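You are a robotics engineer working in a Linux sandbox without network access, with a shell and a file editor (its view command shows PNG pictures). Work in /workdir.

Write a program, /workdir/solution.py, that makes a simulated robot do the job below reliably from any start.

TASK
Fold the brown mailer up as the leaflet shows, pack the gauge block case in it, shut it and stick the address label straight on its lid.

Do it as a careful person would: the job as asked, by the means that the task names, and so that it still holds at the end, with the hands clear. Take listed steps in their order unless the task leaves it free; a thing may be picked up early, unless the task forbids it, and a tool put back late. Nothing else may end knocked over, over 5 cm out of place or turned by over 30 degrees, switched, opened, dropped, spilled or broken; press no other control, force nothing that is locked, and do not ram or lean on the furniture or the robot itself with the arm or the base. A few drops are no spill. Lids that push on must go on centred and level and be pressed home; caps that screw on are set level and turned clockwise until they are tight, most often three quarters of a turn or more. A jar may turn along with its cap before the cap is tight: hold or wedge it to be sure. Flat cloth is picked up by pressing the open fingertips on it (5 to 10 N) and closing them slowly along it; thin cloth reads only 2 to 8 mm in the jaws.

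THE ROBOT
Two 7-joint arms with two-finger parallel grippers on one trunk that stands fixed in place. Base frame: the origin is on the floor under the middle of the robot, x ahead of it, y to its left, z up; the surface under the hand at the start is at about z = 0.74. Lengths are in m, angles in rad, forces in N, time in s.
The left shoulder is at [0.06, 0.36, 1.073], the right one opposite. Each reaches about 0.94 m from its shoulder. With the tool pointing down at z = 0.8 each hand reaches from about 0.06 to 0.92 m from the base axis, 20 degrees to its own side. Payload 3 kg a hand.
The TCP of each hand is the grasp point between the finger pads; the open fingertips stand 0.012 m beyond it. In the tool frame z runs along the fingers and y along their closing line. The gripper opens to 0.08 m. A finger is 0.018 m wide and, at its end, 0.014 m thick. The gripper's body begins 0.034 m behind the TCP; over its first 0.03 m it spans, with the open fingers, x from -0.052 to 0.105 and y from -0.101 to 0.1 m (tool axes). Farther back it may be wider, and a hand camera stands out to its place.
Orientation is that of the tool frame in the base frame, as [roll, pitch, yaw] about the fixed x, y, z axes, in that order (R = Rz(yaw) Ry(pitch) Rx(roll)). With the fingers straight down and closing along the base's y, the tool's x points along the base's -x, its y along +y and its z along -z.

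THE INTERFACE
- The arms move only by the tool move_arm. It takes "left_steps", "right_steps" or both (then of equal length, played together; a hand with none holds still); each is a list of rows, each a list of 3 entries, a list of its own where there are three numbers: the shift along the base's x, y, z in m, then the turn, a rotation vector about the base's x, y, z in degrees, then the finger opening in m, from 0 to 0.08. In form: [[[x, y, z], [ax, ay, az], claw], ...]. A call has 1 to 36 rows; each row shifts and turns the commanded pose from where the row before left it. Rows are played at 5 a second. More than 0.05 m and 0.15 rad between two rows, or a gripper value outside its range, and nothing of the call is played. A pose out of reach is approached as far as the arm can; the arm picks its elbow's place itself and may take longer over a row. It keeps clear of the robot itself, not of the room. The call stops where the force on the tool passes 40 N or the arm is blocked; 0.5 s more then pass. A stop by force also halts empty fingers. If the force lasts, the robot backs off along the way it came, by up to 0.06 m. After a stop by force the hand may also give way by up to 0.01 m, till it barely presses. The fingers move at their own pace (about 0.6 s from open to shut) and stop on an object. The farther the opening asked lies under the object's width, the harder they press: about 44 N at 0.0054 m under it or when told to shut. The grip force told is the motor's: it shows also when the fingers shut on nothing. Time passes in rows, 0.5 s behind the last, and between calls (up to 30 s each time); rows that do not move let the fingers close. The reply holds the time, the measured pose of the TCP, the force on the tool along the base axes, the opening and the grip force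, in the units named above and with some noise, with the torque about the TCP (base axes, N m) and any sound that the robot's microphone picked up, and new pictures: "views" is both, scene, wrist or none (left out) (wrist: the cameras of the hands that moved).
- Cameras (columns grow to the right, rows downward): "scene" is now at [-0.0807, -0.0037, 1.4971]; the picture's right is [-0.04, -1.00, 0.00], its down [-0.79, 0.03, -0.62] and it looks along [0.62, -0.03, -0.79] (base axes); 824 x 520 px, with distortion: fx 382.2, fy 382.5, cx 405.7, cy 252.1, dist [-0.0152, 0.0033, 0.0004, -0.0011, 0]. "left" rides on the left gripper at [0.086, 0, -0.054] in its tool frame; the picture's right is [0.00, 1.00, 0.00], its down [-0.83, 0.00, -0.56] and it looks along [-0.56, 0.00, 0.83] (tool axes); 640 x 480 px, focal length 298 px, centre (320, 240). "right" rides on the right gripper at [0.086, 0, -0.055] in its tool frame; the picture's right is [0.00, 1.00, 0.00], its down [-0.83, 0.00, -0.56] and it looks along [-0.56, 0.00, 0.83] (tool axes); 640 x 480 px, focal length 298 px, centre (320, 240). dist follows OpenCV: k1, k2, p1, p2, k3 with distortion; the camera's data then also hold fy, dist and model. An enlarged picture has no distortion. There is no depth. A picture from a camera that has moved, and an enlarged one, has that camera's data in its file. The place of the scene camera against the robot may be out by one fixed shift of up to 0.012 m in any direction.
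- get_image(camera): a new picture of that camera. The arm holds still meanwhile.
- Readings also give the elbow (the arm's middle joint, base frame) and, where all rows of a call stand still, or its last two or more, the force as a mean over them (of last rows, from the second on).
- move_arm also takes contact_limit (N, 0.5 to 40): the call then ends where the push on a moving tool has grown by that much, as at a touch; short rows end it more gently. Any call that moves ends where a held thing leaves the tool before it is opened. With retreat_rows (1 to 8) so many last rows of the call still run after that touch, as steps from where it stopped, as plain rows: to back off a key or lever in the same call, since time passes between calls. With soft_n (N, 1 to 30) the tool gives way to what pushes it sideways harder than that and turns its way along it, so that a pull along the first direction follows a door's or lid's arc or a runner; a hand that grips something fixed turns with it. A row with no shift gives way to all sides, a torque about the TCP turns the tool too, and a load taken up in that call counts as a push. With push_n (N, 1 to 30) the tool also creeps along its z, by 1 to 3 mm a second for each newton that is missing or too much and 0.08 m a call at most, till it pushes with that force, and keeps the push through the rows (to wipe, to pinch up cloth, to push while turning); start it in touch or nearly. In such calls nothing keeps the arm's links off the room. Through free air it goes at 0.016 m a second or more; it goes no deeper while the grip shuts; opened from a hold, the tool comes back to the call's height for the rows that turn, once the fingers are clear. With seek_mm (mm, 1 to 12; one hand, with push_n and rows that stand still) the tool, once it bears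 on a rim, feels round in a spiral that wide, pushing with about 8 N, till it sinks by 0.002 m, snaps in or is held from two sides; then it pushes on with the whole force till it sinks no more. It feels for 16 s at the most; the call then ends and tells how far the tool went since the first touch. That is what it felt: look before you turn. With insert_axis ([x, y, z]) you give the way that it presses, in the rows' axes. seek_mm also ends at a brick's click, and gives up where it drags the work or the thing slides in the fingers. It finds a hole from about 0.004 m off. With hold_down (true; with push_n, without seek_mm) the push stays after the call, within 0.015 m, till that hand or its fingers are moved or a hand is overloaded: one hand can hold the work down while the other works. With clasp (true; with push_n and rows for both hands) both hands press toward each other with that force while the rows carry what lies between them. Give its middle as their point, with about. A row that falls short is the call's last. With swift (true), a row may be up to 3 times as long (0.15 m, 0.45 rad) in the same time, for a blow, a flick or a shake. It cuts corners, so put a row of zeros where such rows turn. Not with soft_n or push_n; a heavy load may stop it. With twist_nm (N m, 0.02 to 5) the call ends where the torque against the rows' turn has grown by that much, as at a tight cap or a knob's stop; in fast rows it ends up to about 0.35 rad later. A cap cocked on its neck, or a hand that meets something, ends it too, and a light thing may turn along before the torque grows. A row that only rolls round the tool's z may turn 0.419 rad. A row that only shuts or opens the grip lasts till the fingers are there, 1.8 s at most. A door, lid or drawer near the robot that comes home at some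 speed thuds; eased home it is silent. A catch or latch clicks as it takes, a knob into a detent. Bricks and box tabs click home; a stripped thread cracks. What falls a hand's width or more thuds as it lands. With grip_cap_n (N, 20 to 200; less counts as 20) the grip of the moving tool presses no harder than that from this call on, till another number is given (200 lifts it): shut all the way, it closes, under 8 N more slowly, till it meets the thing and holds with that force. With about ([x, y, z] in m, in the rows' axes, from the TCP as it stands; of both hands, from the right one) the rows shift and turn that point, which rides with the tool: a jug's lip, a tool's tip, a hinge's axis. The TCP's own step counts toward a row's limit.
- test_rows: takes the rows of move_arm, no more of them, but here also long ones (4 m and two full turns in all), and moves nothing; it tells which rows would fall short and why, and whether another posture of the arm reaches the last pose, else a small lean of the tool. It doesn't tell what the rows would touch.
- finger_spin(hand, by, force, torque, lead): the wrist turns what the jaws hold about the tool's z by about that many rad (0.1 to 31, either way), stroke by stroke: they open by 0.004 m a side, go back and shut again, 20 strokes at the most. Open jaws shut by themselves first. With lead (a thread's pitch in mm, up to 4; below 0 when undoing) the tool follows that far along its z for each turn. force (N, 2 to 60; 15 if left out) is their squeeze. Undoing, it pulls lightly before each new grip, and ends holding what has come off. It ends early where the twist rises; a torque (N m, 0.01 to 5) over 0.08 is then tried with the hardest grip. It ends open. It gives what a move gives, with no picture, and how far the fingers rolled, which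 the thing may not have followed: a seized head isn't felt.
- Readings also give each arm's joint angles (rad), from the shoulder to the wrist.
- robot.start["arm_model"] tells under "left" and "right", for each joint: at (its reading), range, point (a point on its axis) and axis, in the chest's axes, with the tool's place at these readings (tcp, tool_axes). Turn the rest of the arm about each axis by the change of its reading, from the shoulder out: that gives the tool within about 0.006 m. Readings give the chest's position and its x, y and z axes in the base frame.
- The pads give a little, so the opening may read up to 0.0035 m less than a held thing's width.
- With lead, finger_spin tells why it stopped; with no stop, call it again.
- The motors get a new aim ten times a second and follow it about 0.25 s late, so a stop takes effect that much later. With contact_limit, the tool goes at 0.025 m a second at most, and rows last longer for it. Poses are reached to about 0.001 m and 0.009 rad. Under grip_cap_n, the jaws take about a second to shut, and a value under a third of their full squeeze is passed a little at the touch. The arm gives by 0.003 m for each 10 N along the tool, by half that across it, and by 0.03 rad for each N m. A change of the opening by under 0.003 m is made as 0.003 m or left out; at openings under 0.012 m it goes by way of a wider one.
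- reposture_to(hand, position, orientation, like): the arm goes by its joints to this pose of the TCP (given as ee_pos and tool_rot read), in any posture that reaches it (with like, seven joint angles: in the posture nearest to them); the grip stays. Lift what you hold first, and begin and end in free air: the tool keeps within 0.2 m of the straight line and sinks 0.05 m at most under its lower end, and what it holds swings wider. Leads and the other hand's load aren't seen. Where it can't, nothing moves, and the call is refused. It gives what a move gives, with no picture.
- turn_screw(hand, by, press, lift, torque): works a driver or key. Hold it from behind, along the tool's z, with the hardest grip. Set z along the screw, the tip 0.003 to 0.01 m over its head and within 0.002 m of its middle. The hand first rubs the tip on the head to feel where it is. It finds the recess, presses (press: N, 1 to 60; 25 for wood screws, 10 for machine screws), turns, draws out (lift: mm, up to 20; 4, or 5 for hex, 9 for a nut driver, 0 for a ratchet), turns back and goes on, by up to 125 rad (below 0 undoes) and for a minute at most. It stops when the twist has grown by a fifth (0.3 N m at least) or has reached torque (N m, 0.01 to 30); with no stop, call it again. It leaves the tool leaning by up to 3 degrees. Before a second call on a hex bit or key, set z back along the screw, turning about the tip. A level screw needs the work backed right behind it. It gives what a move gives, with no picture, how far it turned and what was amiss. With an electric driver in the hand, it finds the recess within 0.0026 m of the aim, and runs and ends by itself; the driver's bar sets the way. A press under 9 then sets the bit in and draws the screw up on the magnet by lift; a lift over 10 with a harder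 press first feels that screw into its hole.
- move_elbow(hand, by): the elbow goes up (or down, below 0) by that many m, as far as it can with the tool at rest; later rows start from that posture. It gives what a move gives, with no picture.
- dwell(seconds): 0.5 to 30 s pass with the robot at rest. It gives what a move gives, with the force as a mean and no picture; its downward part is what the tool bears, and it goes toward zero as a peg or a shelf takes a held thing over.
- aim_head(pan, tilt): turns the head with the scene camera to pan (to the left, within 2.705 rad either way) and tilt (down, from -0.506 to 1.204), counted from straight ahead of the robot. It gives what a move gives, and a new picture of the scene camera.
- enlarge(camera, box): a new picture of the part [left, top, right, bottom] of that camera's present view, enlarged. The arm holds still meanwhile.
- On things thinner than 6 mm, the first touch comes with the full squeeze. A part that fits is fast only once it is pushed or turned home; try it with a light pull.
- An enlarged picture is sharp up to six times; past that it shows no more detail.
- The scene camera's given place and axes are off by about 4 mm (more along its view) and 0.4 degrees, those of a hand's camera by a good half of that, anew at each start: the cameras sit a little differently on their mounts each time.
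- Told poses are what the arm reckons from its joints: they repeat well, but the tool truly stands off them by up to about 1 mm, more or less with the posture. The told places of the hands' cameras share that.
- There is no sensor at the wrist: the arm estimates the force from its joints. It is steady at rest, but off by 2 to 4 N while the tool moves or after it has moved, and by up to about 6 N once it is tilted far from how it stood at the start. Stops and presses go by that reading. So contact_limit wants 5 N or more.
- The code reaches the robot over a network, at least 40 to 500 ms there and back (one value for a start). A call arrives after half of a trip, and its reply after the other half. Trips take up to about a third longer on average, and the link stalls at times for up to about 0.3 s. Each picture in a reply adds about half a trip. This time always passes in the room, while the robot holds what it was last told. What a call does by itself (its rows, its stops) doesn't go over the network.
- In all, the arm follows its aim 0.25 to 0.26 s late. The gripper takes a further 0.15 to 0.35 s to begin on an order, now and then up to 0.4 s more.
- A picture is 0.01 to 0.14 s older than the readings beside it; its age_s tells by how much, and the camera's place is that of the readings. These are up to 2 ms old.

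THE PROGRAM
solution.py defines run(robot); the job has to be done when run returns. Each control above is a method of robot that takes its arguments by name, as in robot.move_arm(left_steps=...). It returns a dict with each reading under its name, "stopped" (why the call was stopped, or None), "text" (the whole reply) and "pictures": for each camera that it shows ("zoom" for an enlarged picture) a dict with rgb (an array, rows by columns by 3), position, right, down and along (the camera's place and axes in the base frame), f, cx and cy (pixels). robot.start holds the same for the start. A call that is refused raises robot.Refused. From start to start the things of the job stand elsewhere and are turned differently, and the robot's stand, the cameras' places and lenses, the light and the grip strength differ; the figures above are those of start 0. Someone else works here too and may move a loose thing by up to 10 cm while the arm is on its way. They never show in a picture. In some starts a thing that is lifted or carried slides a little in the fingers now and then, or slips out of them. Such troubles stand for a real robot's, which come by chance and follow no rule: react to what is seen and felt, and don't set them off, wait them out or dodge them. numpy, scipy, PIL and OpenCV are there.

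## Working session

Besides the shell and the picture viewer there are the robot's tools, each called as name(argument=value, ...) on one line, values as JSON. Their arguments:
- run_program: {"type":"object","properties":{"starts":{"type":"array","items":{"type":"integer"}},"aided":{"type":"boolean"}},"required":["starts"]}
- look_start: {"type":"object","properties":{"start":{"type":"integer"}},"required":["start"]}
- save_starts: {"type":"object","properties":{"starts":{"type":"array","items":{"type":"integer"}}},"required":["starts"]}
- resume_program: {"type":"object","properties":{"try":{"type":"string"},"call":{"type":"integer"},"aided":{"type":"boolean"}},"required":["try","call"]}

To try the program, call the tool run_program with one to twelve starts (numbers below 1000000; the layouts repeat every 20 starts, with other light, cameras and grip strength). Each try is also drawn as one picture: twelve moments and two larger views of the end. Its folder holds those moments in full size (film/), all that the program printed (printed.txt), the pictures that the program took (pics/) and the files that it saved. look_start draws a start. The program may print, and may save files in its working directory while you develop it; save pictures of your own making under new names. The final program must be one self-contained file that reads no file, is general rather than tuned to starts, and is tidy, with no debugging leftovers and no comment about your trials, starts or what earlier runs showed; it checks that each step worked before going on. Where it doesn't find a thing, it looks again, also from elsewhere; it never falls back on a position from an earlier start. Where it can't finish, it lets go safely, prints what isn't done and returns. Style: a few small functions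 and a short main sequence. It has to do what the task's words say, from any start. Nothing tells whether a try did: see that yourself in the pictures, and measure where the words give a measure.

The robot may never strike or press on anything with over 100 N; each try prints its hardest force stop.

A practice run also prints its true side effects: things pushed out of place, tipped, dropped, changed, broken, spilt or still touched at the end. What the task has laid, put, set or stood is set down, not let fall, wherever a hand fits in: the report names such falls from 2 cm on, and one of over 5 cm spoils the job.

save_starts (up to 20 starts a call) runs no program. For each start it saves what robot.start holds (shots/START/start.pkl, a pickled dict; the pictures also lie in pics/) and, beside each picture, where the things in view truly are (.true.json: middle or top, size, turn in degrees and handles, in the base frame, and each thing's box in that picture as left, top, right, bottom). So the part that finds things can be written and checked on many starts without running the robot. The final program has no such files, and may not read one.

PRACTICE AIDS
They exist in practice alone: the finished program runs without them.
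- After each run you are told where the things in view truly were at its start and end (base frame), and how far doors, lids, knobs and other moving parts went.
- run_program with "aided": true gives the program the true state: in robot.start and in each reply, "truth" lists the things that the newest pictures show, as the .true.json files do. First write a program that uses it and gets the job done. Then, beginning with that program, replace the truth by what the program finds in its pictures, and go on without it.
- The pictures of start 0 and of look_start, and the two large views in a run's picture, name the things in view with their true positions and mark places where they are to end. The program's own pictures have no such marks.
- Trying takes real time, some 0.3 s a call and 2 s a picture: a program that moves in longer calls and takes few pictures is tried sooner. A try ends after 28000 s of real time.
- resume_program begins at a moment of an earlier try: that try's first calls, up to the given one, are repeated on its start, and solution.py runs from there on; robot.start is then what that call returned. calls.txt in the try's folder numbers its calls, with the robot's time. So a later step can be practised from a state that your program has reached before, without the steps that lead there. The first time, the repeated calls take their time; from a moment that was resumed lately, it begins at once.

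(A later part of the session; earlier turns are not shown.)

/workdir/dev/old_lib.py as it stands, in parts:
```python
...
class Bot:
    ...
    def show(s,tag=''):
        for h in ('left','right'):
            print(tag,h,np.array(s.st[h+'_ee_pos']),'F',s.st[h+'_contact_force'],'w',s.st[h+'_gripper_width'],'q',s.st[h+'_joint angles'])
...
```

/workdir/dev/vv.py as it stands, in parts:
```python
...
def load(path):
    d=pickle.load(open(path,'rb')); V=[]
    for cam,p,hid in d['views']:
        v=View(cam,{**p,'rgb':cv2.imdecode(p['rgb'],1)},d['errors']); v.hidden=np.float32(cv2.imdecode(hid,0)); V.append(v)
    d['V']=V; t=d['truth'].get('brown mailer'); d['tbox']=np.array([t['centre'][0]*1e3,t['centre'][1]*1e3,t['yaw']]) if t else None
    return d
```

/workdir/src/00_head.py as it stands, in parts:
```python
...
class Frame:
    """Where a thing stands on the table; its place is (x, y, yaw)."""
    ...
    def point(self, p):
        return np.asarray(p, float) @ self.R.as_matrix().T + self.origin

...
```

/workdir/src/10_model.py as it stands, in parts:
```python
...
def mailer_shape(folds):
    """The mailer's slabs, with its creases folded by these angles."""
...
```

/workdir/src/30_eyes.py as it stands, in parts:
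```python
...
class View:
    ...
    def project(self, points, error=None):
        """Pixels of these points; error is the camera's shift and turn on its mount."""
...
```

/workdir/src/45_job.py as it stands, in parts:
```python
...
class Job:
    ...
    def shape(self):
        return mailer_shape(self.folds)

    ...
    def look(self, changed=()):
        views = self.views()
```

```bash
cd /workdir && cat src/50_steps.py src/55_place.py
```

```text
# ---------------------------------------------------------------- folding

SETTING_TIME = 6


def raise_front(job):
    """The left hand lifts the front wall by friction on its edge while the right one holds the blank."""
    holder, hand = job.hands[RIGHT], job.hands[LEFT]
    hold, start = holding(45, 56, tool(0, 0, 27), 80), at_front(106, 0, -24)
    lift = [at_front(*np.add(arc(52.5, np.interp(a, [25, 45, 90], [44, 45, 46]), a), (0, 0.45)), -24) for a in sweep(4, 92, 4)]
    job.prepare({holder: [hold], hand: [start, *lift]}, out=40)
    holder.press(hold, 25, (0, -8))
    table = hand.feel_table(start)
    hand.go(at_front(106, table + 1.3, -24), at_front(101, table + 1.3, -24), at_front(96.5, table + 2, -24), step=1)
    hand.go(*lift)
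    hand.go(*lift[-3:-10:-2], at_front(95, 36, -24), at_front(100, 60, -24), step=8)
    job.expect({"front": 47})


def crease_front(job, top=156):
    holder, hand = job.hands[RIGHT], job.hands[LEFT]
    hold = holding(55, 88, tool(0, 0, 27), 80)
    push = [at_front(*arc(52.5, 38, a), -30) for a in sweep(job.folds["front"], top, 4)]
    start = push[0].moved(y=-16)
    job.prepare({holder: [hold], hand: [start, *push]}, out=40)
    holder.press(hold, 20, (0, -3))
    hand.descend(start)
    hand.go(*push, step=10)
    job.link.wait(SETTING_TIME)
    hand.go(*[at_front(*arc(52.5, 38, a), -30) for a in sweep(top - 4, 72, 8)], at_front(70, 80, -30), step=10)
    job.expect({"front": 92})


def crack_back(job):
    """Tips the floor up against the held back wall, so that wall and lid stay off the table."""
    holder, hand = job.hands[RIGHT], job.hands[LEFT]
    hold, grip = holding(62, 74, tool(90, 60, 14), 0), on_front(LEFT, job.folds["front"])
    hinge = np.array([0, 52.5, CARD / 2])

    def tipped(angle):
        return Pose(hinge + turn("x", -angle).apply(grip.p - UP - hinge), turn("x", -angle) * grip.R)

    job.prepare({hand: [grip.backed(60), grip, tipped(20), tipped(42)], holder: [hold]}, out=40)
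    hand.pinch(grip, 2)
    holder.press(hold, 22)
    hand.go(*map(tipped, sweep(2, 42, 2)))
    job.link.wait(4)
    hand.go(*map(tipped, sweep(39, 24, 3)))
    holder.go(hold.moved(18, 26, 45), hold.moved(48, 96, 125), step=20)
    hand.go(*map(tipped, sweep(21, 0, 3)))
    hand.let_go(1.5)
    job.expect({"back": 21})


def crease_back(job, top=154):
    holder, hand = job.hands[LEFT], job.hands[RIGHT]
    lift = [under_lid(a) for a in sweep(job.folds["back"] - 6, 98, 3)]
    slide = [behind_back(100, r) for r in sweep(172, 38, 8)]
    push = [behind_back(a, 38) for a in sweep(103, top, 3)]
    job.prepare({holder: [on_flap(LEFT)], hand: [lift[0].moved(y=4), *lift, *slide, *push]})
    holder.press(on_flap(LEFT), 20)
    hand.descend(lift[0].moved(y=4))
    hand.go(*lift, *slide, *push)
    job.link.wait(SETTING_TIME)
    hand.go(*[behind_back(a, 38) for a in sweep(top - 4, 75, 5)])
    hand.go(hand.here._replace(p=np.array([-15, 120, 55])), hand.here._replace(p=np.array([0, 150, 230])), step=15)
    job.expect({"back": 91})


def overbend(hand, pose_at, start, top, rest):
    """Folds a flap well past square, lets the crease set and eases off."""
    hand.reach(pose_at(start))
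    hand.go(*map(pose_at, sweep(start, top, 6)[1:]))
    hand.link.wait(SETTING_TIME)
    hand.go(*map(pose_at, sweep(top - 8, rest, 8)))


def fold_ear(job, side, end):
    holder, hand, pose_at = job.hands[-side], job.hands[side], partial(at_ear, side, end)
    start, top = (-32, 154) if end > 0 else (-40, 150)
    job.prepare({holder: [on_flap(-side)], hand: [pose_at(start).backed(60), *map(pose_at, sweep(start, top, 20))]})
    holder.press(on_flap(-side), 20)
    overbend(hand, pose_at, start, top, 80)
    hand.go(hand.here.moved(z=70), step=20)
    job.expect({f"{hand.name} {'back' if end > 0 else 'front'} ear": 90})


def roll_side(job, side):
    """Curls the liner, raises the side wall round the ears, rolls the liner over them and seats its tabs."""
    holder, hand, at = job.hands[-side], job.hands[side], partial(at_side, side)
    grip = on_front(-side, job.folds["front"])
    curl = [at(*np.add(arc(141, 49, a), (0, 0.45))) for a in sweep(4, 72, 4)]
    uncurl = [at(*arc(141, np.interp(a, [24, 68], [60, 50]), a)) for a in sweep(64, 24, 8)]
    lift = [at(*np.add(arc(88, np.interp(a, [18, 40], [101, 97]), a), (1, -17))) for a in (*sweep(20, 40, 2), *sweep(44, 60, 4))]
    stand = [at(*arc(88, np.interp(a, [54, 110], [83, 76]), a)) for a in sweep(58, 110, 4)]
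    roll = [over_liner(side, a) for a in sweep(60, 115, 5)]
    close = [astride_side(side, np.interp(w, [24, 48], [36, roll[-1].p[2]]), w).moved(x=side * (4.7 - w / 2))
             for w in sweep(44, 24, 4) for _ in range(3)]
    job.prepare({holder: [grip.backed(60), grip], hand: [at(200, 0), *stand, *roll, *close]}, out=40)
    holder.pinch(grip, 2)
    table = hand.feel_table(at(200, 0))
    hand.go(at(200, table + 1.3), at(195, table + 1.3), at(190.5, table + 1.9), step=1)
    hand.go(*curl, *uncurl, at(198, 14))
    hand.go(at(188, 14), *lift[:11], step=4)
    hand.go(*lift[11:], *stand)
    hand.go(*roll, *close)
    seat_tabs(hand)
    holder.let_go(1.5)
    job.expect({f"{hand.name} {part}": 90 for part in ("wall", "rim", "liner")})


def seat_tabs(hand):
    """Squeezes the rolled wall and presses its rim down with the palm until both tabs click into the floor."""
    at, link = partial(astride_side, hand.side), hand.link
    link.clicks = 0
    hand.go(at(24, 24), step=3)
    hand.jaws(16, 3)
    hand.jaws(10, 3)
    hand.go(at(10, 10), step=1)
    for _ in range(4):
        if link.clicks >= 2:
            break
        hand.jaws(0, 5, grip_cap_n=20)
        hand.go(*[at(10, 0, twist) for twist in (2, 4, 2, 0, -2, 0)])
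        hand.go(at(9.6, 0, 1), at(9.4, 13, 1), at(9.2, 13, 0.5), at(9, 13), at(9.5, 13), at(10, 13))
    hand.go(at(24, 13), step=3, grip_cap_n=200)
    hand.jaws(20)
    hand.go(at(90, 20), step=15)


def fold_wing(job, side, top=162):
    holder, hand = job.hands[-side], job.hands[side]
    grip = on_tuck(-side, job.shape()["tuck"][..., 1].mean())
    path = [at_wing(side, a) for a in sweep(-24, top, 12)]
    job.prepare({hand: [path[0].backed(60), *path], holder: [grip.backed(60), grip]}, out=70)
    holder.pinch(grip, 2.5)
    overbend(hand, partial(at_wing, side), -24, top, 78)
    hand.go(hand.here.backed(60), hand.here.backed(60).moved(side * 100, 0, 100), step=20)
    holder.let_go(1.5)
    holder.go(holder.here.moved(-side * 100, 0, 30))
    job.expect({f"{hand.name} wing": 92})


def fold_tuck(job, top=108):
    hand = job.hands[RIGHT]
    path = [over_tuck(a) for a in (*sweep(0, 39, 3), *sweep(43, top, 4))]
    job.prepare({hand: [path[0].backed(60), *path]})
    hand.reach(path[0].backed(8))
    hand.go(path[0], step=2)
    hand.go(*path)
    job.link.wait(SETTING_TIME)
    hand.go(*map(over_tuck, sweep(top - 8, 64, 8)))
    job.expect({"tuck": 63})


def shut_lid(job, bend=110):
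    """The left hand swings the lid down while the right one keeps the tuck flap behind the front wall."""
    hand, guide, rest = job.hands[LEFT], job.hands[RIGHT], job.folds["tuck"] + 3
    angles = sweep(4.5, 75, 1.5)
    swing = [behind_lid(a) for a in angles]
    tucking = [before_tuck(a - 2, np.interp(a, [68, 75], [bend, 105])) for a in angles]
    home = [behind_lid(a) for a in sweep(76, 97, 1)]
    job.prepare({hand: [behind_lid(0, 5).backed(60), *swing, *home], guide: [before_tuck(2, rest, 5).backed(60), *tucking]})
    hand.reach(behind_lid(0, 5))
    guide.reach(before_tuck(2, rest, 5))
    job.link.play({hand: [behind_lid(3)], guide: [before_tuck(2, a) for a in sweep(rest, bend, 4)]})
    job.link.play({hand: swing, guide: tucking})
    guide.go(guide.here.moved(0, -30, 20), step=10)
    hand.go(*home)
    job.link.wait(SETTING_TIME)
    hand.go(*map(behind_lid, sweep(95, 70, 3)))
    guide.go(guide.here.moved(0, -40, 40))
    job.expect({"lid": 90, "tuck": 90})


# ---------------------------------------------------------------- making room

def thinned(path, count=12):
    return [path[int(round(i))] for i in np.linspace(0, len(path) - 1, min(count, len(path)))]


def handiest(options, clearance):
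    """Of these (hand, path in the base frame), the one that is both within easy reach and clear of things."""
    def merit(hand, path):
        path = thinned(path)
        gap = clearance(underside(hand_parts(path)), [0, 0, 0])
        return min(hand.postures([Frame().place], [path[0].raised(HOVER), *path], 1)[1][0], 1, 0.3 + gap / 35)

    merits = [merit(*option) for option in options]
    return *options[np.argmax(merits)], max(merits)


def route(job, points, goal):
    """Frames by which the mailer, with these points, gets to the goal without brushing anything or tipping off."""
    first, last = job.box.place, goal.copy()
    last[2] = first[2] + (last[2] - first[2] + 180) % 360 - 180
    spots = (first[:2] + last[:2]) / 2 + grid(sweep(-120, 120, 20), sweep(-140, 140, 20))
    routes = np.array([[first, [*spot, np.interp(early, [0, 1], [first[2], end])],
                        [*spot, np.interp(late, [0, 1], [first[2], end])], [*last[:2], end]]
                       for spot in spots for early, late in ((0, 0), (0, 0.5), (0, 1), (0.5, 0.5), (0.5, 1), (1, 1))
                       for end in (last[2], last[2] - 360 * np.sign(last[2] - first[2])) if abs(end - first[2]) < 225])
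    legs, clearance, gaps = np.diff(routes, axis=1), job.room.clearance(job.loose()), []
    for share in sweep(0.07, 1, 0.07):
        places = routes[:, :3] + share * legs
        middles = places[..., :2] + 50 * np.moveaxis(heading(places[..., 2] + 90)[:2], 0, -1)
        footing = np.minimum(job.room.behind_edge(places), job.room.behind_edge(middles)) - 35
        gaps.append(np.minimum(clearance(points, places), 2 * footing))
    cost = (np.minimum(np.concatenate(gaps, 1) - 25, 0) ** 2).mean(1) + np.linalg.norm(legs, axis=2).sum(1) / 10
    best = routes[cost.argmin()]
    return [Frame(*a + share * (b - a)) for a, b in zip(best, best[1:]) if np.any(a != b)
            for share in sweep(0, 1, 1 / np.max(np.abs(b - a) / [8, 8, 2.5]))[1:]]


def in_nook(nook, camera, gap=0):
    """The shut fingers at table level in an inner corner of the flat blank's outline."""
    half = np.abs(tool(camera).apply([FINGER_WIDTH / 2, FINGER_THICKNESS, 0])[:2])
    return tip_at((*nook + np.sign(nook) * (half + gap), 0), tool(camera))


def cage(job, frames):
    """The best paths for two hands that hold the flat blank by opposite corners through these frames, and their merit."""
    clearance, best = job.room.clearance(job.loose()), (None, -np.inf)
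    for far, side, order in product(((134.3, 54.3), (73, 197.8)), HANDS, (1, -1)):
        nooks = np.array([(-134.3, -54.3), far])[::order] * [side, 1]
        if min(frame.R.apply([*nooks[0] - nooks[1], 0])[1] for frame in frames) < 60:
            continue
        picks = [handiest([(hand, [frames[0].pose(in_nook(nook, camera, 8)),
                                   *[frame.pose(in_nook(nook, camera, 1)) for frame in frames],
                                   frames[-1].pose(in_nook(nook, camera, 5))]) for camera in (0, 90, 180, 270)], clearance)
                 for hand, nook in zip(job.hands.values(), nooks)]
        best = max(best, ({hand: path for hand, path, _ in picks}, min(pick[2] for pick in picks)), key=lambda pair: pair[1])
    return best


def slide_blank(job, frames):
    """Slides the flat blank along as many of these frames as the hands can manage in one go."""
    for swing in (95, 65, 40, 20):
        frames = [frame for frame in frames if abs(frame.yaw - job.box.yaw) < swing]
        paths, merit = cage(job, [job.box, *frames])
        if merit > 0.45:
            break
    for hand, path in paths.items():
        hand.prepare(Frame(), thinned(path))
    for hand, path in paths.items():
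        table = max(hand.feel_table(path[0]), 0)
        paths[hand] = [pose.moved(z=table + 1.2) for pose in path]
        hand.go(paths[hand][0], step=1)
    job.link.play({hand: path[1:2] for hand, path in paths.items()}, 2)
    job.link.play({hand: path[1:] for hand, path in paths.items()})
    job.box = frames[-1]


CARRYING_TRAY = Pose(np.array([-35, -53, 40.0]), tool(180), 30)


def carry_tray(job, frames):
    """The left hand takes the mailer along by its front wall."""
    hand, grip = job.hands[LEFT], job.box.pose(CARRYING_TRAY)
    path = [frame.pose(CARRYING_TRAY.moved(z=6).opened(0)) for frame in (job.box, *frames)]
    hand.prepare(Frame(), [grip, *thinned(path)])
    hand.pinch(grip, 0)
    hand.go(*path, step=15)
    hand.go(hand.here.moved(z=-5.5), step=2)
    hand.let_go(0)
    job.box = frames[-1]


def better_site(job, paths, keep_off):
    """A place for the mailer where these (hand, path) are easier and clearer of things, if that is called for."""
    paths = [(hand, thinned(path)) for hand, path in paths]
    points = underside([part for _, path in paths for part in hand_parts(path)] + job.mailer().slabs)
    room, tray_room = job.room.clearance(job.loose()), job.room.clearance(keep_off)

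    def ease(places):
        return np.min([hand.postures(places, [path[0].raised(HOVER), *path], 1)[1] for hand, path in paths], 0).clip(-1, 1)

    def merit(places, ease):
        gap = np.minimum(room(points, places), tray_room(underside(job.mailer().slabs), places))
        askew = np.abs((places[:, 2] + 270) % 360 - 180)
        return np.min([ease, 0.3 + np.minimum(gap, 25) / 35, (job.room.behind_edge(places) - 45) / 30, (38 - askew) / 20], 0)

    def sites(fineness):
        return grid(job.room.edge + np.linspace(65, 305, 5 * fineness), np.linspace(-240, 160, 5 * fineness),
                    np.linspace(-114, -66, 3 * fineness))

    here = job.box.place[None]
    now = merit(here, ease(here))[0]
    if now > 0.55:
        return None
    places = sites(5)
    merits = merit(places, ndimage.zoom(ease(sites(1)).reshape(5, 5, 3), 5, order=1).ravel())
    best = np.argmax(merits - np.abs(places - [*here[0, :2], -90]) @ [3e-4, 3e-4, 2e-3])
    return places[best] if merits[best] > now + 0.12 else None


def make_room(job, paths, keep_off=()):
    """Moves the mailer to where these hand paths have room, if it can be moved as it is."""
    flat, tray = max(job.folds.values()) < 15, 75 < job.folds["front"] < 110 and job.folds["lid"] < 15
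    for _ in range(6):
        goal = better_site(job, paths, keep_off) if flat or tray else None
        if goal is None:
            return
        points = underside(job.mailer().slabs + ([] if flat else hand_parts([CARRYING_TRAY])))
        (slide_blank if flat else carry_tray)(job, route(job, points, goal))
        job.look()
```

```bash
cd /workdir && cat src/60_pack.py dev/overlay.py dev/mk.sh dev/log.sh dev/vv.py dev/ed.py
```

```text
# ---------------------------------------------------------------- packing and labelling

CASE_GRIP = tip_at((35, 0, 1), tool(0, 0, 20.5))
SLANTED = Rotation.from_euler("xyz", (34.6, -17.1, -11.5), degrees=True)


def carrying(middle, R=Rotation.identity(), opening=0):
    """The hand with the gripped case's middle at this point."""
    return Pose(np.array(middle) + R.apply(CASE_GRIP.p), R * CASE_GRIP.R, opening)


def case_grip(job, case):
    """The right hand's best way from gripping the case by one end to the front of the tray, and its merit."""
    goal, options = np.r_[job.box.point([0, -130, 0])[:2], (job.box.yaw + 290) % 360 - 290], []
    for half_turn in (0, 180):
        first = np.r_[case.origin[:2], (case.yaw + half_turn + 290) % 360 - 290]
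        way = [Frame(*place).pose(carrying((0, 0, 112))) for place in np.linspace(first, goal, 6)]
        options.append((job.hands[RIGHT], [Frame(*first).pose(carrying((0, 0, 12), opening=80)), *way]))
    return handiest(options, job.room.clearance(job.loose()[1:] + [job.box.point(s) for s in job.mailer().slabs if s[..., 2].max() < 60]))


def free_case(job, distance=80):
    """Pushes the case out to where there is room to grip it."""
    clearance, picks = job.room.clearance(job.loose()[1:] + list(map(job.box.point, job.mailer().slabs))), []
    for way, half in ((0, 67.5), (90, 26), (180, 67.5), (270, 26)):
        goal = Frame(*job.case.point(distance * heading(way))[:2], job.case.yaw)
        paths = [[job.case.pose(against(travel * heading(way) + 9 * UP, -heading(way), tool(way + spin, way, lean),
                                        0 if spin % 180 else 90 - half, 0, 15)) for travel in (-half - 8, distance - half, 0 - half)]
                 for spin in (0, 90, 180, 270) for lean in (0, 22)]
        hand, path, merit = handiest([(job.hands[RIGHT], path) for path in paths], clearance)
        room = min(clearance(underside([CASE]), goal.place), job.room.behind_edge(goal.origin) - 70)
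        picks.append((min(merit, room / 30, 0.6) + 0.3 * np.clip(case_grip(job, goal)[2], -1, 0.8), path))
    path = max(picks, key=lambda pick: pick[0])[1]
    hand.prepare(Frame(), path)
    hand.descend(path[0])
    hand.go(*path[1:], step=6)
    hand.rise()


def pack_case(job):
    """Lowers the case slantwise, so that the hand fits in beside the lid, and lets go once it is on the floor."""
    inward = [carrying(spot, SLANTED) for spot in ((0, -62, 110), (0, -10, 90), (0, 3, 60), (0, 4, 45))]
    left, right = job.hands.values()
    picking = hand_parts([job.label.pose(on_label(y, 75, 46, LEFT)) for y in (-60, -28)])
    make_room(job, [(right, [carrying((0, -130, 112)), *inward]),
                    (left, [behind_lid(0, 5).backed(60), *map(behind_lid, sweep(0, 97, 20))]),
                    (right, [before_tuck(2, 66, 5).backed(60), before_tuck(2, 110), before_tuck(73, 105)])],
              [job.case.point(block(330, 220, 0, 200)), *[part for part in picking if part[:, 2].min() < 65]])
    for _ in range(4):
        job.stand_back([400, 0], 400)
        job.case = job.locate(GAUGE_CASE)
        hand, path, merit = case_grip(job, job.case)
        if merit > 0.4:
            break
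        free_case(job)
    inward = [job.box.pose(pose) for pose in inward]
    hand.prepare(Frame(), path + inward)
    hand.reach(path[0])
    hand.jaws(0, 3)
    if not 45 < hand.measured().opening < 56:
        raise Trouble("the case is not between the fingers")
    hand.go(path[1], step=15)
    hand.go(*path[2:], *inward[:2], step=20)
    hand.go(inward[2], step=5)
    hand.go(inward[3], step=2)
    hand.jaws(58, 4)
    hand.go(inward[1].opened(58), job.box.pose(carrying((0, -100, 160), SLANTED, 58)), step=10)
    job.look()


def on_label(y, z, pitch, camera_side, opening=0):
    """The fingertips at this spot of the label's middle line, pointing along it and down by pitch."""
    return tip_at((0, y, z), tool(mirror(camera_side, 0), 270, 90 - pitch), opening)


def stick_label(job):
    """Takes the label by its free end, lays its far end on the lid, lowers the rest and peels the finger off."""
    job.stand_back([400, 0], 400)
    job.label = job.locate(WAITING_LABEL)
    target = Frame(*job.box.point([19, 0, 0])[:2], job.box.yaw)
    takes = {side: [job.label.pose(on_label(y, z, 46, side, w)) for y, z, w in
                    ((-58, 83, 30), (-28, 75, 30), (-28, 90, 0), (-34, 135, 0))] for side in HANDS}
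    hand, take, _ = handiest(list(product(job.hands.values(), takes.values())), job.room.clearance([]))
    side = LEFT if take is takes[LEFT] else RIGHT
    lay = [on_label(y, z, 48, side) for y, z in ((-8, 135), (-8, 106), (-8, 99), (-15, 84), (-19, 73), (-21, 66))]
    hand.prepare(Frame(), take)
    hand.descend(take[0])
    hand.go(take[1], step=5)
    hand.jaws(12, 3)
    hand.jaws(0, 3)
    hand.go(*take[2:], step=4)
    hand.prepare(target, lay)
    hand.go(*lay[:2], step=15)
    hand.go(*lay[2:], step=3)
    hand.jaws(10, 3)
    hand.go(hand.here.moved(y=-22), step=1.5)
    hand.go(hand.here.backed(40), step=10)
    job.look()


def press_label(job):
    hand = job.hands[RIGHT]
    dabs = [tip_at((19 + x, y, 48.6 - 0.05 * (52.5 - y)), tool(0)) for x in (-19, 0, 19) for y in (27, 9, -9, -27)]
    job.prepare({hand: dabs})
    hand.descend(dabs[0].raised(58))
    hand.go(*[pose for dab in dabs for pose in (dab.raised(58), dab.raised(52), dab, dab, dab, dab.raised(58))], step=6)
    job.look()


# ======== development overlay
import builtins, pickle, base64, traceback
np.set_printoptions(precision=1,suppress=True,linewidth=220)
_LOG=open('log.txt','w')
def log(*a):
    _LOG.write(' '.join(f'{x:.2f}' if isinstance(x,float) else str(x) for x in a)+'\n'); _LOG.flush()
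def print(*a): log("PRINT",*a)
NAMES={'front':'front wall','back':'back wall','lid':'lid','tuck':'tuck flap'}
for _n in('left','right'):
    NAMES.update({f'{_n} back ear':f'{_n} back ear',f'{_n} front ear':f'{_n} front ear',f'{_n} wall':f'{_n} outer wall',f'{_n} rim':f'{_n} wall top',f'{_n} liner':f'{_n} inner wall',f'{_n} wing':f'{_n} lid wing'})
def short(n): return ''.join(w[0] for w in NAMES[n].split()).upper()
TRUTH={}; DEV=dict(use_truth=True,n=0,verbose=False,save=True,fresh=set())
def tframe(name):
    t=TRUTH[name]; return np.array([t['centre'][0]*1e3,t['centre'][1]*1e3,t['yaw']])
def tfolds(): return {k:TRUTH['brown mailer '+v]['now'] for k,v in NAMES.items() if 'brown mailer '+v in TRUTH}
def fstr(f,keys=None): return ' '.join(f'{short(k)}={f[k]:.0f}' for k in (keys or NAMES) if k in f and (keys or abs(f[k])>1.5))
def place(F): return np.r_[F.origin[:2],F.yaw]
def dpl(a,b,m=360): d=a-b; d[2]=(d[2]+m/2)%m-m/2; return d
def note(st):
    DEV['fresh']={t['name'] for t in st.get('truth') or []}
    for t in st.get('truth') or []:
        o=TRUTH.get(t['name'])
        if o and 'centre' in t and not t['name'].startswith('brown mailer') and np.linalg.norm(np.subtract(o['centre'],t['centre']))>.004 and t['name'] not in DEV.get('held',()):
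            log(f"@{st['clock']} MOVED",t['name'],o['centre'],o.get('yaw'),'->',t['centre'],t.get('yaw'),t.get('tilt'))
        TRUTH[t['name']]=t
_call=Link.call
def call(self,control,**a):
    st=_call(self,control,**a); note(st)
    for l in st.get('text','').split('\n'):
        if l and not l.startswith(('clock','left_','right_','chest','head','left joints','right joints','stopped: None','taken','stops so far','truth')) and 'times; it has' not in l: log(f"@{st['clock']} >>",l[:150])
    if control=='move_arm':
        for h in self.hands.values():
            f=np.linalg.norm(h.reading('contact_force'))
            if f>DEV.get('fmax',(0,))[0]: DEV['fmax']=(round(float(f)),h.name,f"@{st['clock']}")
        if DEV['verbose']: log(f"  @{st['clock']}",*[x for h in self.hands.values() if h.name+'_steps' in a for x in(h.name[0],h.frame.local(h.measured().p),'f',h.force(),'w',round(h.measured().opening,1))],fstr(tfolds(),DEV.get('show')),tframe('brown mailer') if TRUTH else '')
    return st
Link.call=call
_postures=Hand.postures
def postures(self,*a):
    q,e=_postures(self,*a); DEV['ease']=e[0]; return q,e
Hand.postures=postures
_site=better_site
def better_site(job,*a):
    r=_site(job,*a)
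    if r is not None: log('   site',DEV.get('step'),job.box.place,'->',r,*DEV.pop('merits',()))
    return r
_prepare=Hand.prepare
def prepare(self,frame,path,out=0):
    try: _prepare(self,frame,path,out)
    finally:
        if DEV.get('ease',1)<0.5: log('   ease',DEV.get('step'),self.name,float(DEV['ease']),len(path))
Hand.prepare=prepare
_feel=Hand.feel_table
def feel(self,pose):
    r=_feel(self,pose); log('   table',self.name,float(r),self.force()); return r
Hand.feel_table=feel
def save_views(job,views,tag,**more):
    if not DEV['save']: return
    DEV['n']+=1
    pickle.dump(dict(tag=tag,views=[(v.camera,{**v.picture,'rgb':cv2.imencode('.png',v.picture['rgb'])[1]},cv2.imencode('.png',np.uint8(v.hidden))[1]) for v in views],errors=job.errors,box=place(job.box),folds=dict(job.folds),truth=dict(TRUTH),tfolds=tfolds(),fresh=DEV['fresh'],clock=job.link.state['clock'],**more),open(f"look{DEV['n']:02d}.pkl",'wb'))
def save_state(job):
    pickle.dump(dict(errors=job.errors,folds=job.folds,frames={k:place(getattr(job,k)) for k in('box','case','label')},room=(job.room.edge,job.room.slant,cv2.imencode('.png',np.uint8(job.room.heights/10))[1].tobytes()),openings={s:h.aim.opening for s,h in job.hands.items()}),open(f"state_{job.link.state['clock']}.pkl",'wb'))
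def resume(robot,blob):
    d=pickle.loads(base64.b64decode(blob)); robot.start.setdefault('arm_model',d['arm_model']); job=Job(robot); note(robot.start)
    job.errors.update(d['errors']); job.folds=d['folds']
    for k,v in d['frames'].items(): setattr(job,k,Frame(*v))
    job.room=Room.__new__(Room); job.room.edge,job.room.slant=d['room'][:2]; job.room.heights=10.*cv2.imdecode(np.frombuffer(d['room'][2],np.uint8),0)
    job.scene=job.view('scene'); return job
_cal=Job.calibrate
def calibrate(self,views):
    save_views(self,[self.scene,*views],'calibrate'); _cal(self,views)
    log('calibrated',*[np.round(e,2).tolist() for e in self.errors.values()],'box err',dpl(place(self.box),tframe('brown mailer')) if TRUTH else '')
Job.calibrate=calibrate
_views=Job.views
def views(self):
    v=_views(self); DEV['views']=v; return v
Job.views=views
_look=Job.look
def look(self,changed=()):
    before=dict(self.folds); b0=place(self.box)
    try: r=_look(self,changed)
    finally: save_views(self,DEV['views'],DEV.get('step',''),changed=list(changed),before=before,box0=b0)
    if TRUTH:
        tf=tfolds(); log(f"@{self.link.state['clock']} look",DEV.get('step',''),'true',tframe('brown mailer'),fstr(tf),'| err',dpl(place(self.box),tframe('brown mailer')),' '.join(f'{short(k)}{self.folds[k]-tf[k]:+.0f}' for k in tf if abs(self.folds[k]-tf[k])>2.5),'F',*DEV.pop('fmax',()))
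        if DEV['use_truth']: self.box=Frame(*tframe('brown mailer')); self.folds.update(tf)
    else: log(f"@{self.link.state['clock']} look",DEV.get('step',''),place(self.box),fstr(self.folds),'F',*DEV.pop('fmax',()))
    save_state(self); return r
Job.look=look
_locate=Job.locate
def locate(self,thing):
    F=_locate(self,thing); log('located',thing.name,place(F),'err',dpl(place(F),tframe(thing.name),180) if thing.name in TRUTH else ''); return F
Job.locate=locate
_handiest=handiest
def handiest(options,clearance):
    r=_handiest(options,clearance)
    if DEV.get('step','')[:4] in('stic',) or DEV.get('step','')[:4]=='pack' and len(options)==2: log('   handiest',r[0].name,[i for i,o in enumerate(options) if o[1] is r[1]],float(r[2]))
    return r
_cage=cage
def cage(job,frames):
    r=_cage(job,frames); log('   cage',frames[-1].place,float(r[1])); return r
def steps(job,*todo):
    for f,*a in todo:
        DEV['step']=f.__name__+''.join(f'{x:+d}' for x in a); DEV['held']={'pack_case':['gauge block case'],'stick_label':['address label']}.get(f.__name__,[])
        try: f(job,*a)
        except Exception: log(f"@{job.link.state['clock']} FAILED",DEV['step'],fstr(tfolds()),traceback.format_exc(-3)); return
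ALL=[(raise_front,),(crease_front,),(crack_back,),(crease_back,),(fold_ear,1,1),(fold_ear,1,-1),(fold_ear,-1,1),(fold_ear,-1,-1),(roll_side,-1),(roll_side,1),(fold_wing,1),(fold_wing,-1),(pack_case,),(fold_tuck,),(shut_lid,),(stick_label,),(press_label,)]
#!/bin/bash
# mk.sh [run call]: solution.py = sources + overlay + stdin; with run/call embeds the state saved at or before that call as STATE
cd /workdir; { cat src/*.py dev/overlay.py; if [ -n "$1" ]; then python3 dev/state.py $1 $2; fi; cat -; } > solution.py; python3 -m py_compile solution.py
#!/bin/bash
cd /workdir; d=${2:-$(ls -dt runs/* | head -1)}; date +%T; python3 - $d ${1:-220} <<'P'
import sys,re,glob
d=sys.argv[1]; C=[(int(l.split()[0]),float(l.split()[1])) for l in open(d+'/calls.txt') if l[0].isdigit()]
for l in open(glob.glob(d+'/**/log.txt',recursive=True)[0]):
    l=re.sub(r'@([\d.]+)',lambda m:'#%d'%min(C,key=lambda c:abs(c[1]-float(m[1])))[0],l.rstrip())
    print(re.sub(r' +',' ',l)[:int(sys.argv[2])])
P
import sys,glob,json,pickle,os,time
for f in sorted(glob.glob('/workdir/src/*.py')): exec(open(f).read())
np.set_printoptions(precision=1,suppress=True,linewidth=200)
def pic(path):
    d=json.load(open(path[:-4]+'.json')); d['rgb']=cv2.imread(path)[:,:,::-1].copy(); return d
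def load(path):
    d=pickle.load(open(path,'rb')); V=[]
    for cam,p,hid in d['views']:
        v=View(cam,{**p,'rgb':cv2.imdecode(p['rgb'],1)},d['errors']); v.hidden=np.float32(cv2.imdecode(hid,0)); V.append(v)
    d['V']=V; t=d['truth'].get('brown mailer'); d['tbox']=np.array([t['centre'][0]*1e3,t['centre'][1]*1e3,t['yaw']]) if t else None
    return d
def sub(f,a,b,n=1):
    f='/workdir/'+f; s=open(f).read(); assert a in s,(f,a); open(f,'w').write(s.replace(a,b) if n==0 else s.replace(a,b,n))
def cut(f,a,b,new):
    f='/workdir/'+f; s=open(f).read(); i=s.index(a); j=s.index(b,i) if b else len(s); open(f,'w').write(s[:i]+new+s[j:])
```

```bash
cd /workdir && ls runs | tail -8; ls runs/077_start6 | head -50; cat dev/mont.py; cat > dev/show.py <<'E'
# show.py look.pkl [out]: three views with the true shape drawn
exec(open('/workdir/dev/vv.py').read())
def draw(v,slabs,col=(0,255,0),img=None):
    img=v.picture['rgb'][:,:,::-1].copy() if img is None else img
    for s in slabs:
        px=v.project(s)
        for f in (0,1): cv2.polylines(img,[np.int32(np.clip(px[:,f]-.5,-1e4,1e4)*8)],True,col,1,cv2.LINE_AA,3)
    return img
def row(ims,h=480): return np.hstack([cv2.resize(i,(int(i.shape[1]*h/i.shape[0]),h),interpolation=cv2.INTER_AREA) for i in ims])
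if __name__=='__main__':
    rows=[]
    for p in sys.argv[1:]:
        d=load(p); F=Frame(*d['tbox']); S=[F.point(s) for s in mailer_shape(d['tfolds']).values()]
        rows.append(row([v.picture['rgb'][:,:,::-1] for v in d['V']]))
    w=max(r.shape[1] for r in rows)
    cv2.imwrite('/workdir/dev/m.png',np.vstack([np.pad(r,((0,0),(0,w-r.shape[1]),(0,0))) for r in rows]))
E
python3 dev/show.py $(find runs/077_start6 -name look10.pkl); grep -n "def fold_ear" -A25 dev/old_steps.py | head -70
```

```text
071_start0
072_start0
073_start0
074_start0
075_start0
076_start0
077_start11
077_start6
calls.txt
film
film.png
log.txt
look01.pkl
look02.pkl
look03.pkl
look04.pkl
look05.pkl
look06.pkl
look07.pkl
look08.pkl
look09.pkl
look10.pkl
pics
printed.txt
solution.py
state_116.6.pkl
state_165.7.pkl
state_214.7.pkl
state_247.3.pkl
state_306.3.pkl
state_340.4.pkl
state_401.7.pkl
state_436.9.pkl
state_488.9.pkl
state_63.6.pkl
import sys,glob,cv2,numpy as np,os
def mont(files,out,cols=None,w=None):
    ims=[cv2.imread(f) for f in files]
    n=len(ims); cols=cols or (1 if n==1 else 2 if n<=4 else 3 if n<=9 else 4)
    w=w or min(824,1800//cols)
    ims=[cv2.resize(i,(w,int(i.shape[0]*w/i.shape[1])),interpolation=cv2.INTER_AREA) for i in ims]
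    h=max(i.shape[0] for i in ims)
    W=np.zeros((h*((n+cols-1)//cols),w*cols,3),np.uint8)
    for k,(i,f) in enumerate(zip(ims,files)):
        cv2.putText(i,os.path.basename(f)[:-4],(3,14),0,0.5,(0,0,255),1,cv2.LINE_AA)
        W[k//cols*h:k//cols*h+i.shape[0],k%cols*w:k%cols*w+w]=i
    cv2.imwrite(out,W)
if __name__=='__main__':
    # mont.py run pattern [from to] [cols] [w]
    run=sys.argv[1]
    d=sorted(glob.glob('/workdir/runs/*'),key=os.path.getmtime)[-1] if run=='last' else glob.glob(f'/workdir/runs/{int(run):03d}_*')[0]
    f=sorted(glob.glob(f'{d}/pics/*{sys.argv[2]}*.png'))
    if len(sys.argv)>4: f=[x for x in f if int(sys.argv[3])<=int(os.path.basename(x).split('_')[0])<=int(sys.argv[4])]
    mont(f,'/workdir/dev/m.png',*map(int,sys.argv[5:])); print(d,len(f))
```

View /workdir/dev/m.png

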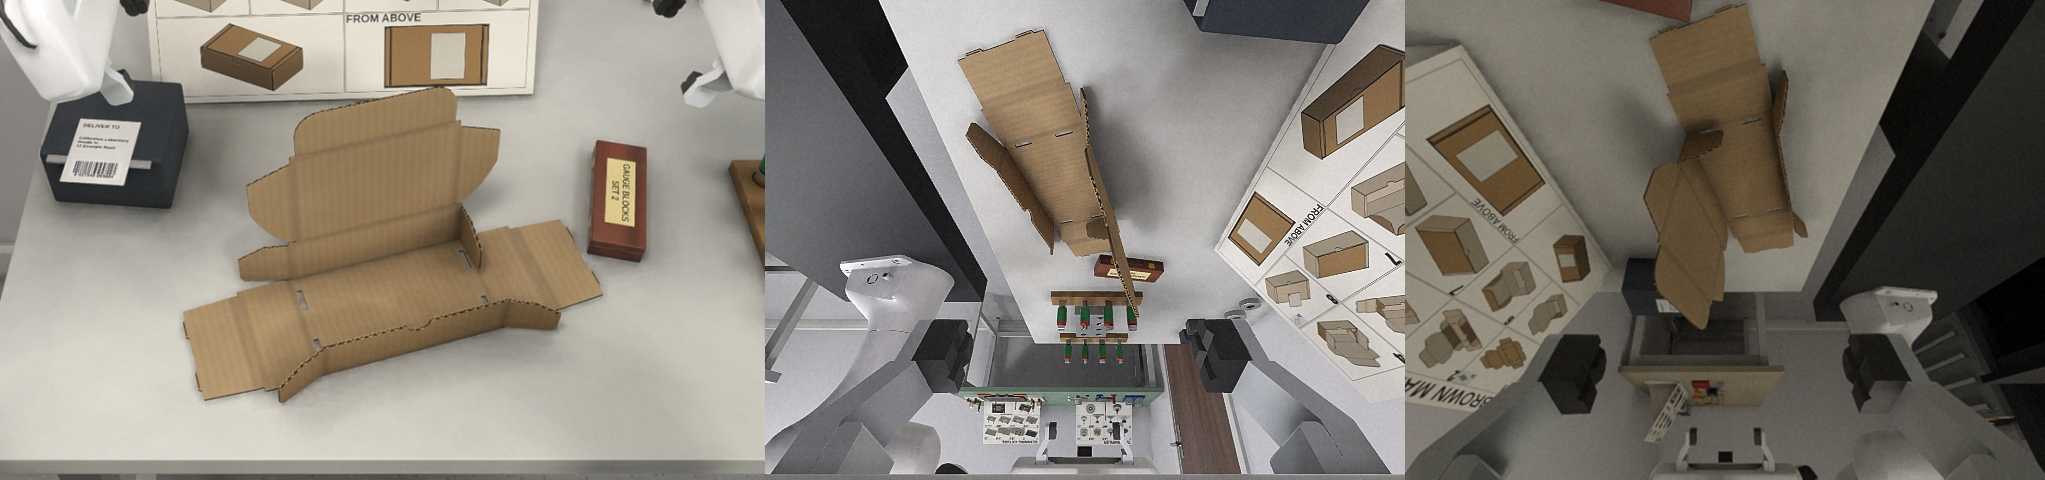

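```bash
cd /workdir && grep -n -i "ear" dev/old_steps.py dev/old_lib.py | head -30; dev/log.sh 200 runs/077_start6 | tail -30
```

```text
dev/old_steps.py:86:def ear(sx,sy,e,r,z):
dev/old_steps.py:90:def ears(b,sx,top=154):
dev/old_steps.py:93:        c=mir(sx,np.interp(e,[-30,0,45,90,130],[355,330,300,285,270])); return touch(F,*ear(sx,1,e,34,26),tool(F,c,(c,33)),0.08,sx,10)
dev/old_steps.py:94:    def Q2(e): return touch(F,*ear(sx,-1,e,37,14),tool(F,270,(mir(sx,np.interp(e,[-45,30],[290,340])),20)))
dev/old_steps.py:108:def snd(b): return [l for l in b.st['text'].split('\n') if 'sound' in l.lower() or 'heard' in l.lower() or 'click' in l.lower()]
located address label [527.7 206.9 -94.8] err [1.7 1.9 0.2]
 site raise_front [ 375.6 -30.3 -120.8] -> [373. -40. -90.]
 cage [373. -40. -90.] 0.71
 table left 0.20 [ 0.4 2.1 11.2]
 table right 0.40 [-1.1 -2.7 10.8]
#53 look raise_front true [372. -40. -92.] | err [1. 0. 2.] F 11 right #45
 table left 0.30 [-2.2 1.5 13.2]
#76 look raise_front true [370. -40. -92.] FW=45 | err [2. 0. 0.] F 27 right #65
#97 look crease_front true [370. -41. -92.] FW=88 LFE=-22 RFE=-22 | err [0. 1. 0.] FW+4 LFE+22 RFE+22 F 24 right #89
 site crack_back [370. -41. -92.] -> [ 403. -40. -110.6]
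#116 look crack_back true [ 403. -40. -110.] FW=89 LFE=-22 RFE=-22 | err [ 0. 0. -0.6] F 3 right #111
#145 look crack_back true [ 403. -39. -110.] FW=88 BW=18 LFE=-22 RFE=-22 | err [ 0. -1. 0.] BW+3 F 24 right #135
 site crease_back [ 403. -39. -110.] -> [ 323. -123.3 -107.1]
#164 look crease_back true [ 322. -124. -107.] FW=89 BW=17 LFE=-22 RFE=-22 | err [ 1. 0.7 -0.1] F 3 left #154
#187 look crease_back true [ 321. -123. -107.] FW=88 BW=88 LBE=-15 LFE=-22 RBE=-15 RFE=-22 | err [ 1. -1. 0.] BW+3 LBE+15 RBE+15 F 30 right #179
 site fold_ear+1+1 [ 321. -123. -107.] -> [403. -73.3 -72.9]
#206 look fold_ear+1+1 true [402. -74. -73.] FW=89 BW=86 LBE=-15 LFE=-22 RBE=-15 RFE=-22 | err [1. 0.7 0.1] F 3 right #201
#229 look fold_ear+1+1 true [401. -74. -73.] FW=88 BW=81 LBE=-15 LFE=-22 RBE=89 RFE=-22 | err [1. 0. 0.] BW+5 F 22 left #219
#244 >> stopped in row 25 (left hand): the force on the tool passed its limit at 40 N (the readings are from after the stop); the commanded pose is now the me
#245 FAILED fold_ear+1-1 FW=91 BW=81 LBE=-15 LFE=-22 RBE=89 RFE=18 Traceback (most recent call last):
 File "solution.py", line 876, in overbend
 hand.go(*map(pose_at, sweep(start, top, 6)[1:]))
 ~~~~~~~^^^^^^^^^^^^^^^^^^^^^^^^^^^^^^^^^^^^^^^^^
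 File "solution.py", line 265, in go
 self.link.play({self: poses}, step, **options)
 ~~~~~~~~~~~~~~^^^^^^^^^^^^^^^^^^^^^^^^^^^^^^^^
 File "solution.py", line 224, in play
 raise Trouble(reply["stopped"] or hitch[0])
<run_path>.Trouble: stopped in row 25 (left hand): the force on the tool passed its limit at 40 N (the readings are from after the stop); the commanded pose is now the measured one
```

```bash
cd /workdir && sed -n 84,107p dev/old_steps.py; grep -n "def touch" -A10 dev/old_lib.py; grep -n "def tool" -A8 dev/old_lib.py
```

```text
    b.note(b.r.dwell(seconds=6)); L(b,F,a1,Pu,T,'BW','L','LBE'); b.zoom(F.p(0,0,40),0.22)
    mv([Q(a) for a in range(150,74,-5)]); mv([(F.p(-15,120,55),),(F.p(0,150,230),)],v=0.015); L(b,F,'rest',Pu,T,'BW','L','LBE')
def ear(sx,sy,e,r,z):
    e=np.radians(e); n=np.array([sx*np.sin(e),sy*np.cos(e),0])
    return np.array([sx*(85+r*np.cos(e)),sy*(52.5-r*np.sin(e)),z])+1.4*n,n
def mir(sx,a): return a if sx>0 else 540-a
def ears(b,sx,top=154):
    F=boxframe(b); h='right' if sx>0 else 'left'; mv=lambda way,**k:b.move(**{h:way},**k); n=h[0].upper(); T=(0,0,12)
    def Q(e):
        c=mir(sx,np.interp(e,[-30,0,45,90,130],[355,330,300,285,270])); return touch(F,*ear(sx,1,e,34,26),tool(F,c,(c,33)),0.08,sx,10)
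    def Q2(e): return touch(F,*ear(sx,-1,e,37,14),tool(F,270,(mir(sx,np.interp(e,[-45,30],[290,340])),20)))
    for q,e0,nm,wl in((Q,-32,'BE','BW'),(Q2,-50,'FE','FW')):
        reach(b,h,q(e0)); b.zoom(F.p(sx*40,20,25),0.1)
        for a0,a1 in((e0,30),(30,90),(90,130),(130,top)):
            mv([q(a) for a in np.linspace(a0,a1,(a1-a0)//6+1)[1:]]); L(b,F,a1,h,T,n+nm,wl)
        b.note(b.r.dwell(seconds=5))
        mv([q(a) for a in range(top-8,79,-8)]); up(b,h,0.07); L(b,F,'rest',h,T,n+nm,wl)
def grip_front(b,sx,a=87,X=52):
    F=boxframe(b); h='right' if sx>0 else 'left'; c=mir(sx,0); Q=Rx(90-a)
    R=F.R*Q*F.R.inv()*tool(F,c,(c,28)); P=lambda r:F.p(*(Q.apply([sx*(X+(r-36)*.53),0,r])+[0,-52.5,1.4]))
    b.move(**{h:[(np.r_[P(90)[:2],max(b.cmd[h][0][2],P(90)[2])],R,.03),(P(70),)]}); b.move(**{h:(P(36),)},v=0.01)
    b.move(**{h:[(None,None,0.0)]*2}); b.move(**{h:(P(36)-[0,0,.002],)},v=0.001); print('grip',b.st[h+'_gripper_width'],force(b,F,h),boxpose(b))
def let_go(b,h,w=0.03,d=0.06):
    b.move(**{h:(b.cmd[h][0]+[0,0,.0015],)}); b.move(**{h:[(None,None,w)]*2}); b.move(**{h:(b.cmd[h][0]-b.cmd[h][1].apply([0,0,d]),)},v=0.015)
90:def tool(F,cam,lean=(0,0)):
91-    """cam: direction (deg, box frame) of the camera side; lean: (dir deg, angle deg) of the body"""
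92-    R=Rz(cam-180)*DOWN
93-    a=np.radians(lean[0]); L=Rot.from_rotvec(np.radians(lean[1])*np.array([-np.sin(a),np.cos(a),0]))
94-    return F.R*L*R
95-_LOG=open('log.txt','w')
96-def print(*a):
97-    _LOG.write(' '.join(str(np.round(x,1)) if isinstance(x,np.ndarray) and np.abs(x).max()>1.5 else str(x) for x in a)+'\n'); _LOG.flush()
98-def short(n): return ''.join(w[0] for w in n[13:].split()).upper()
```

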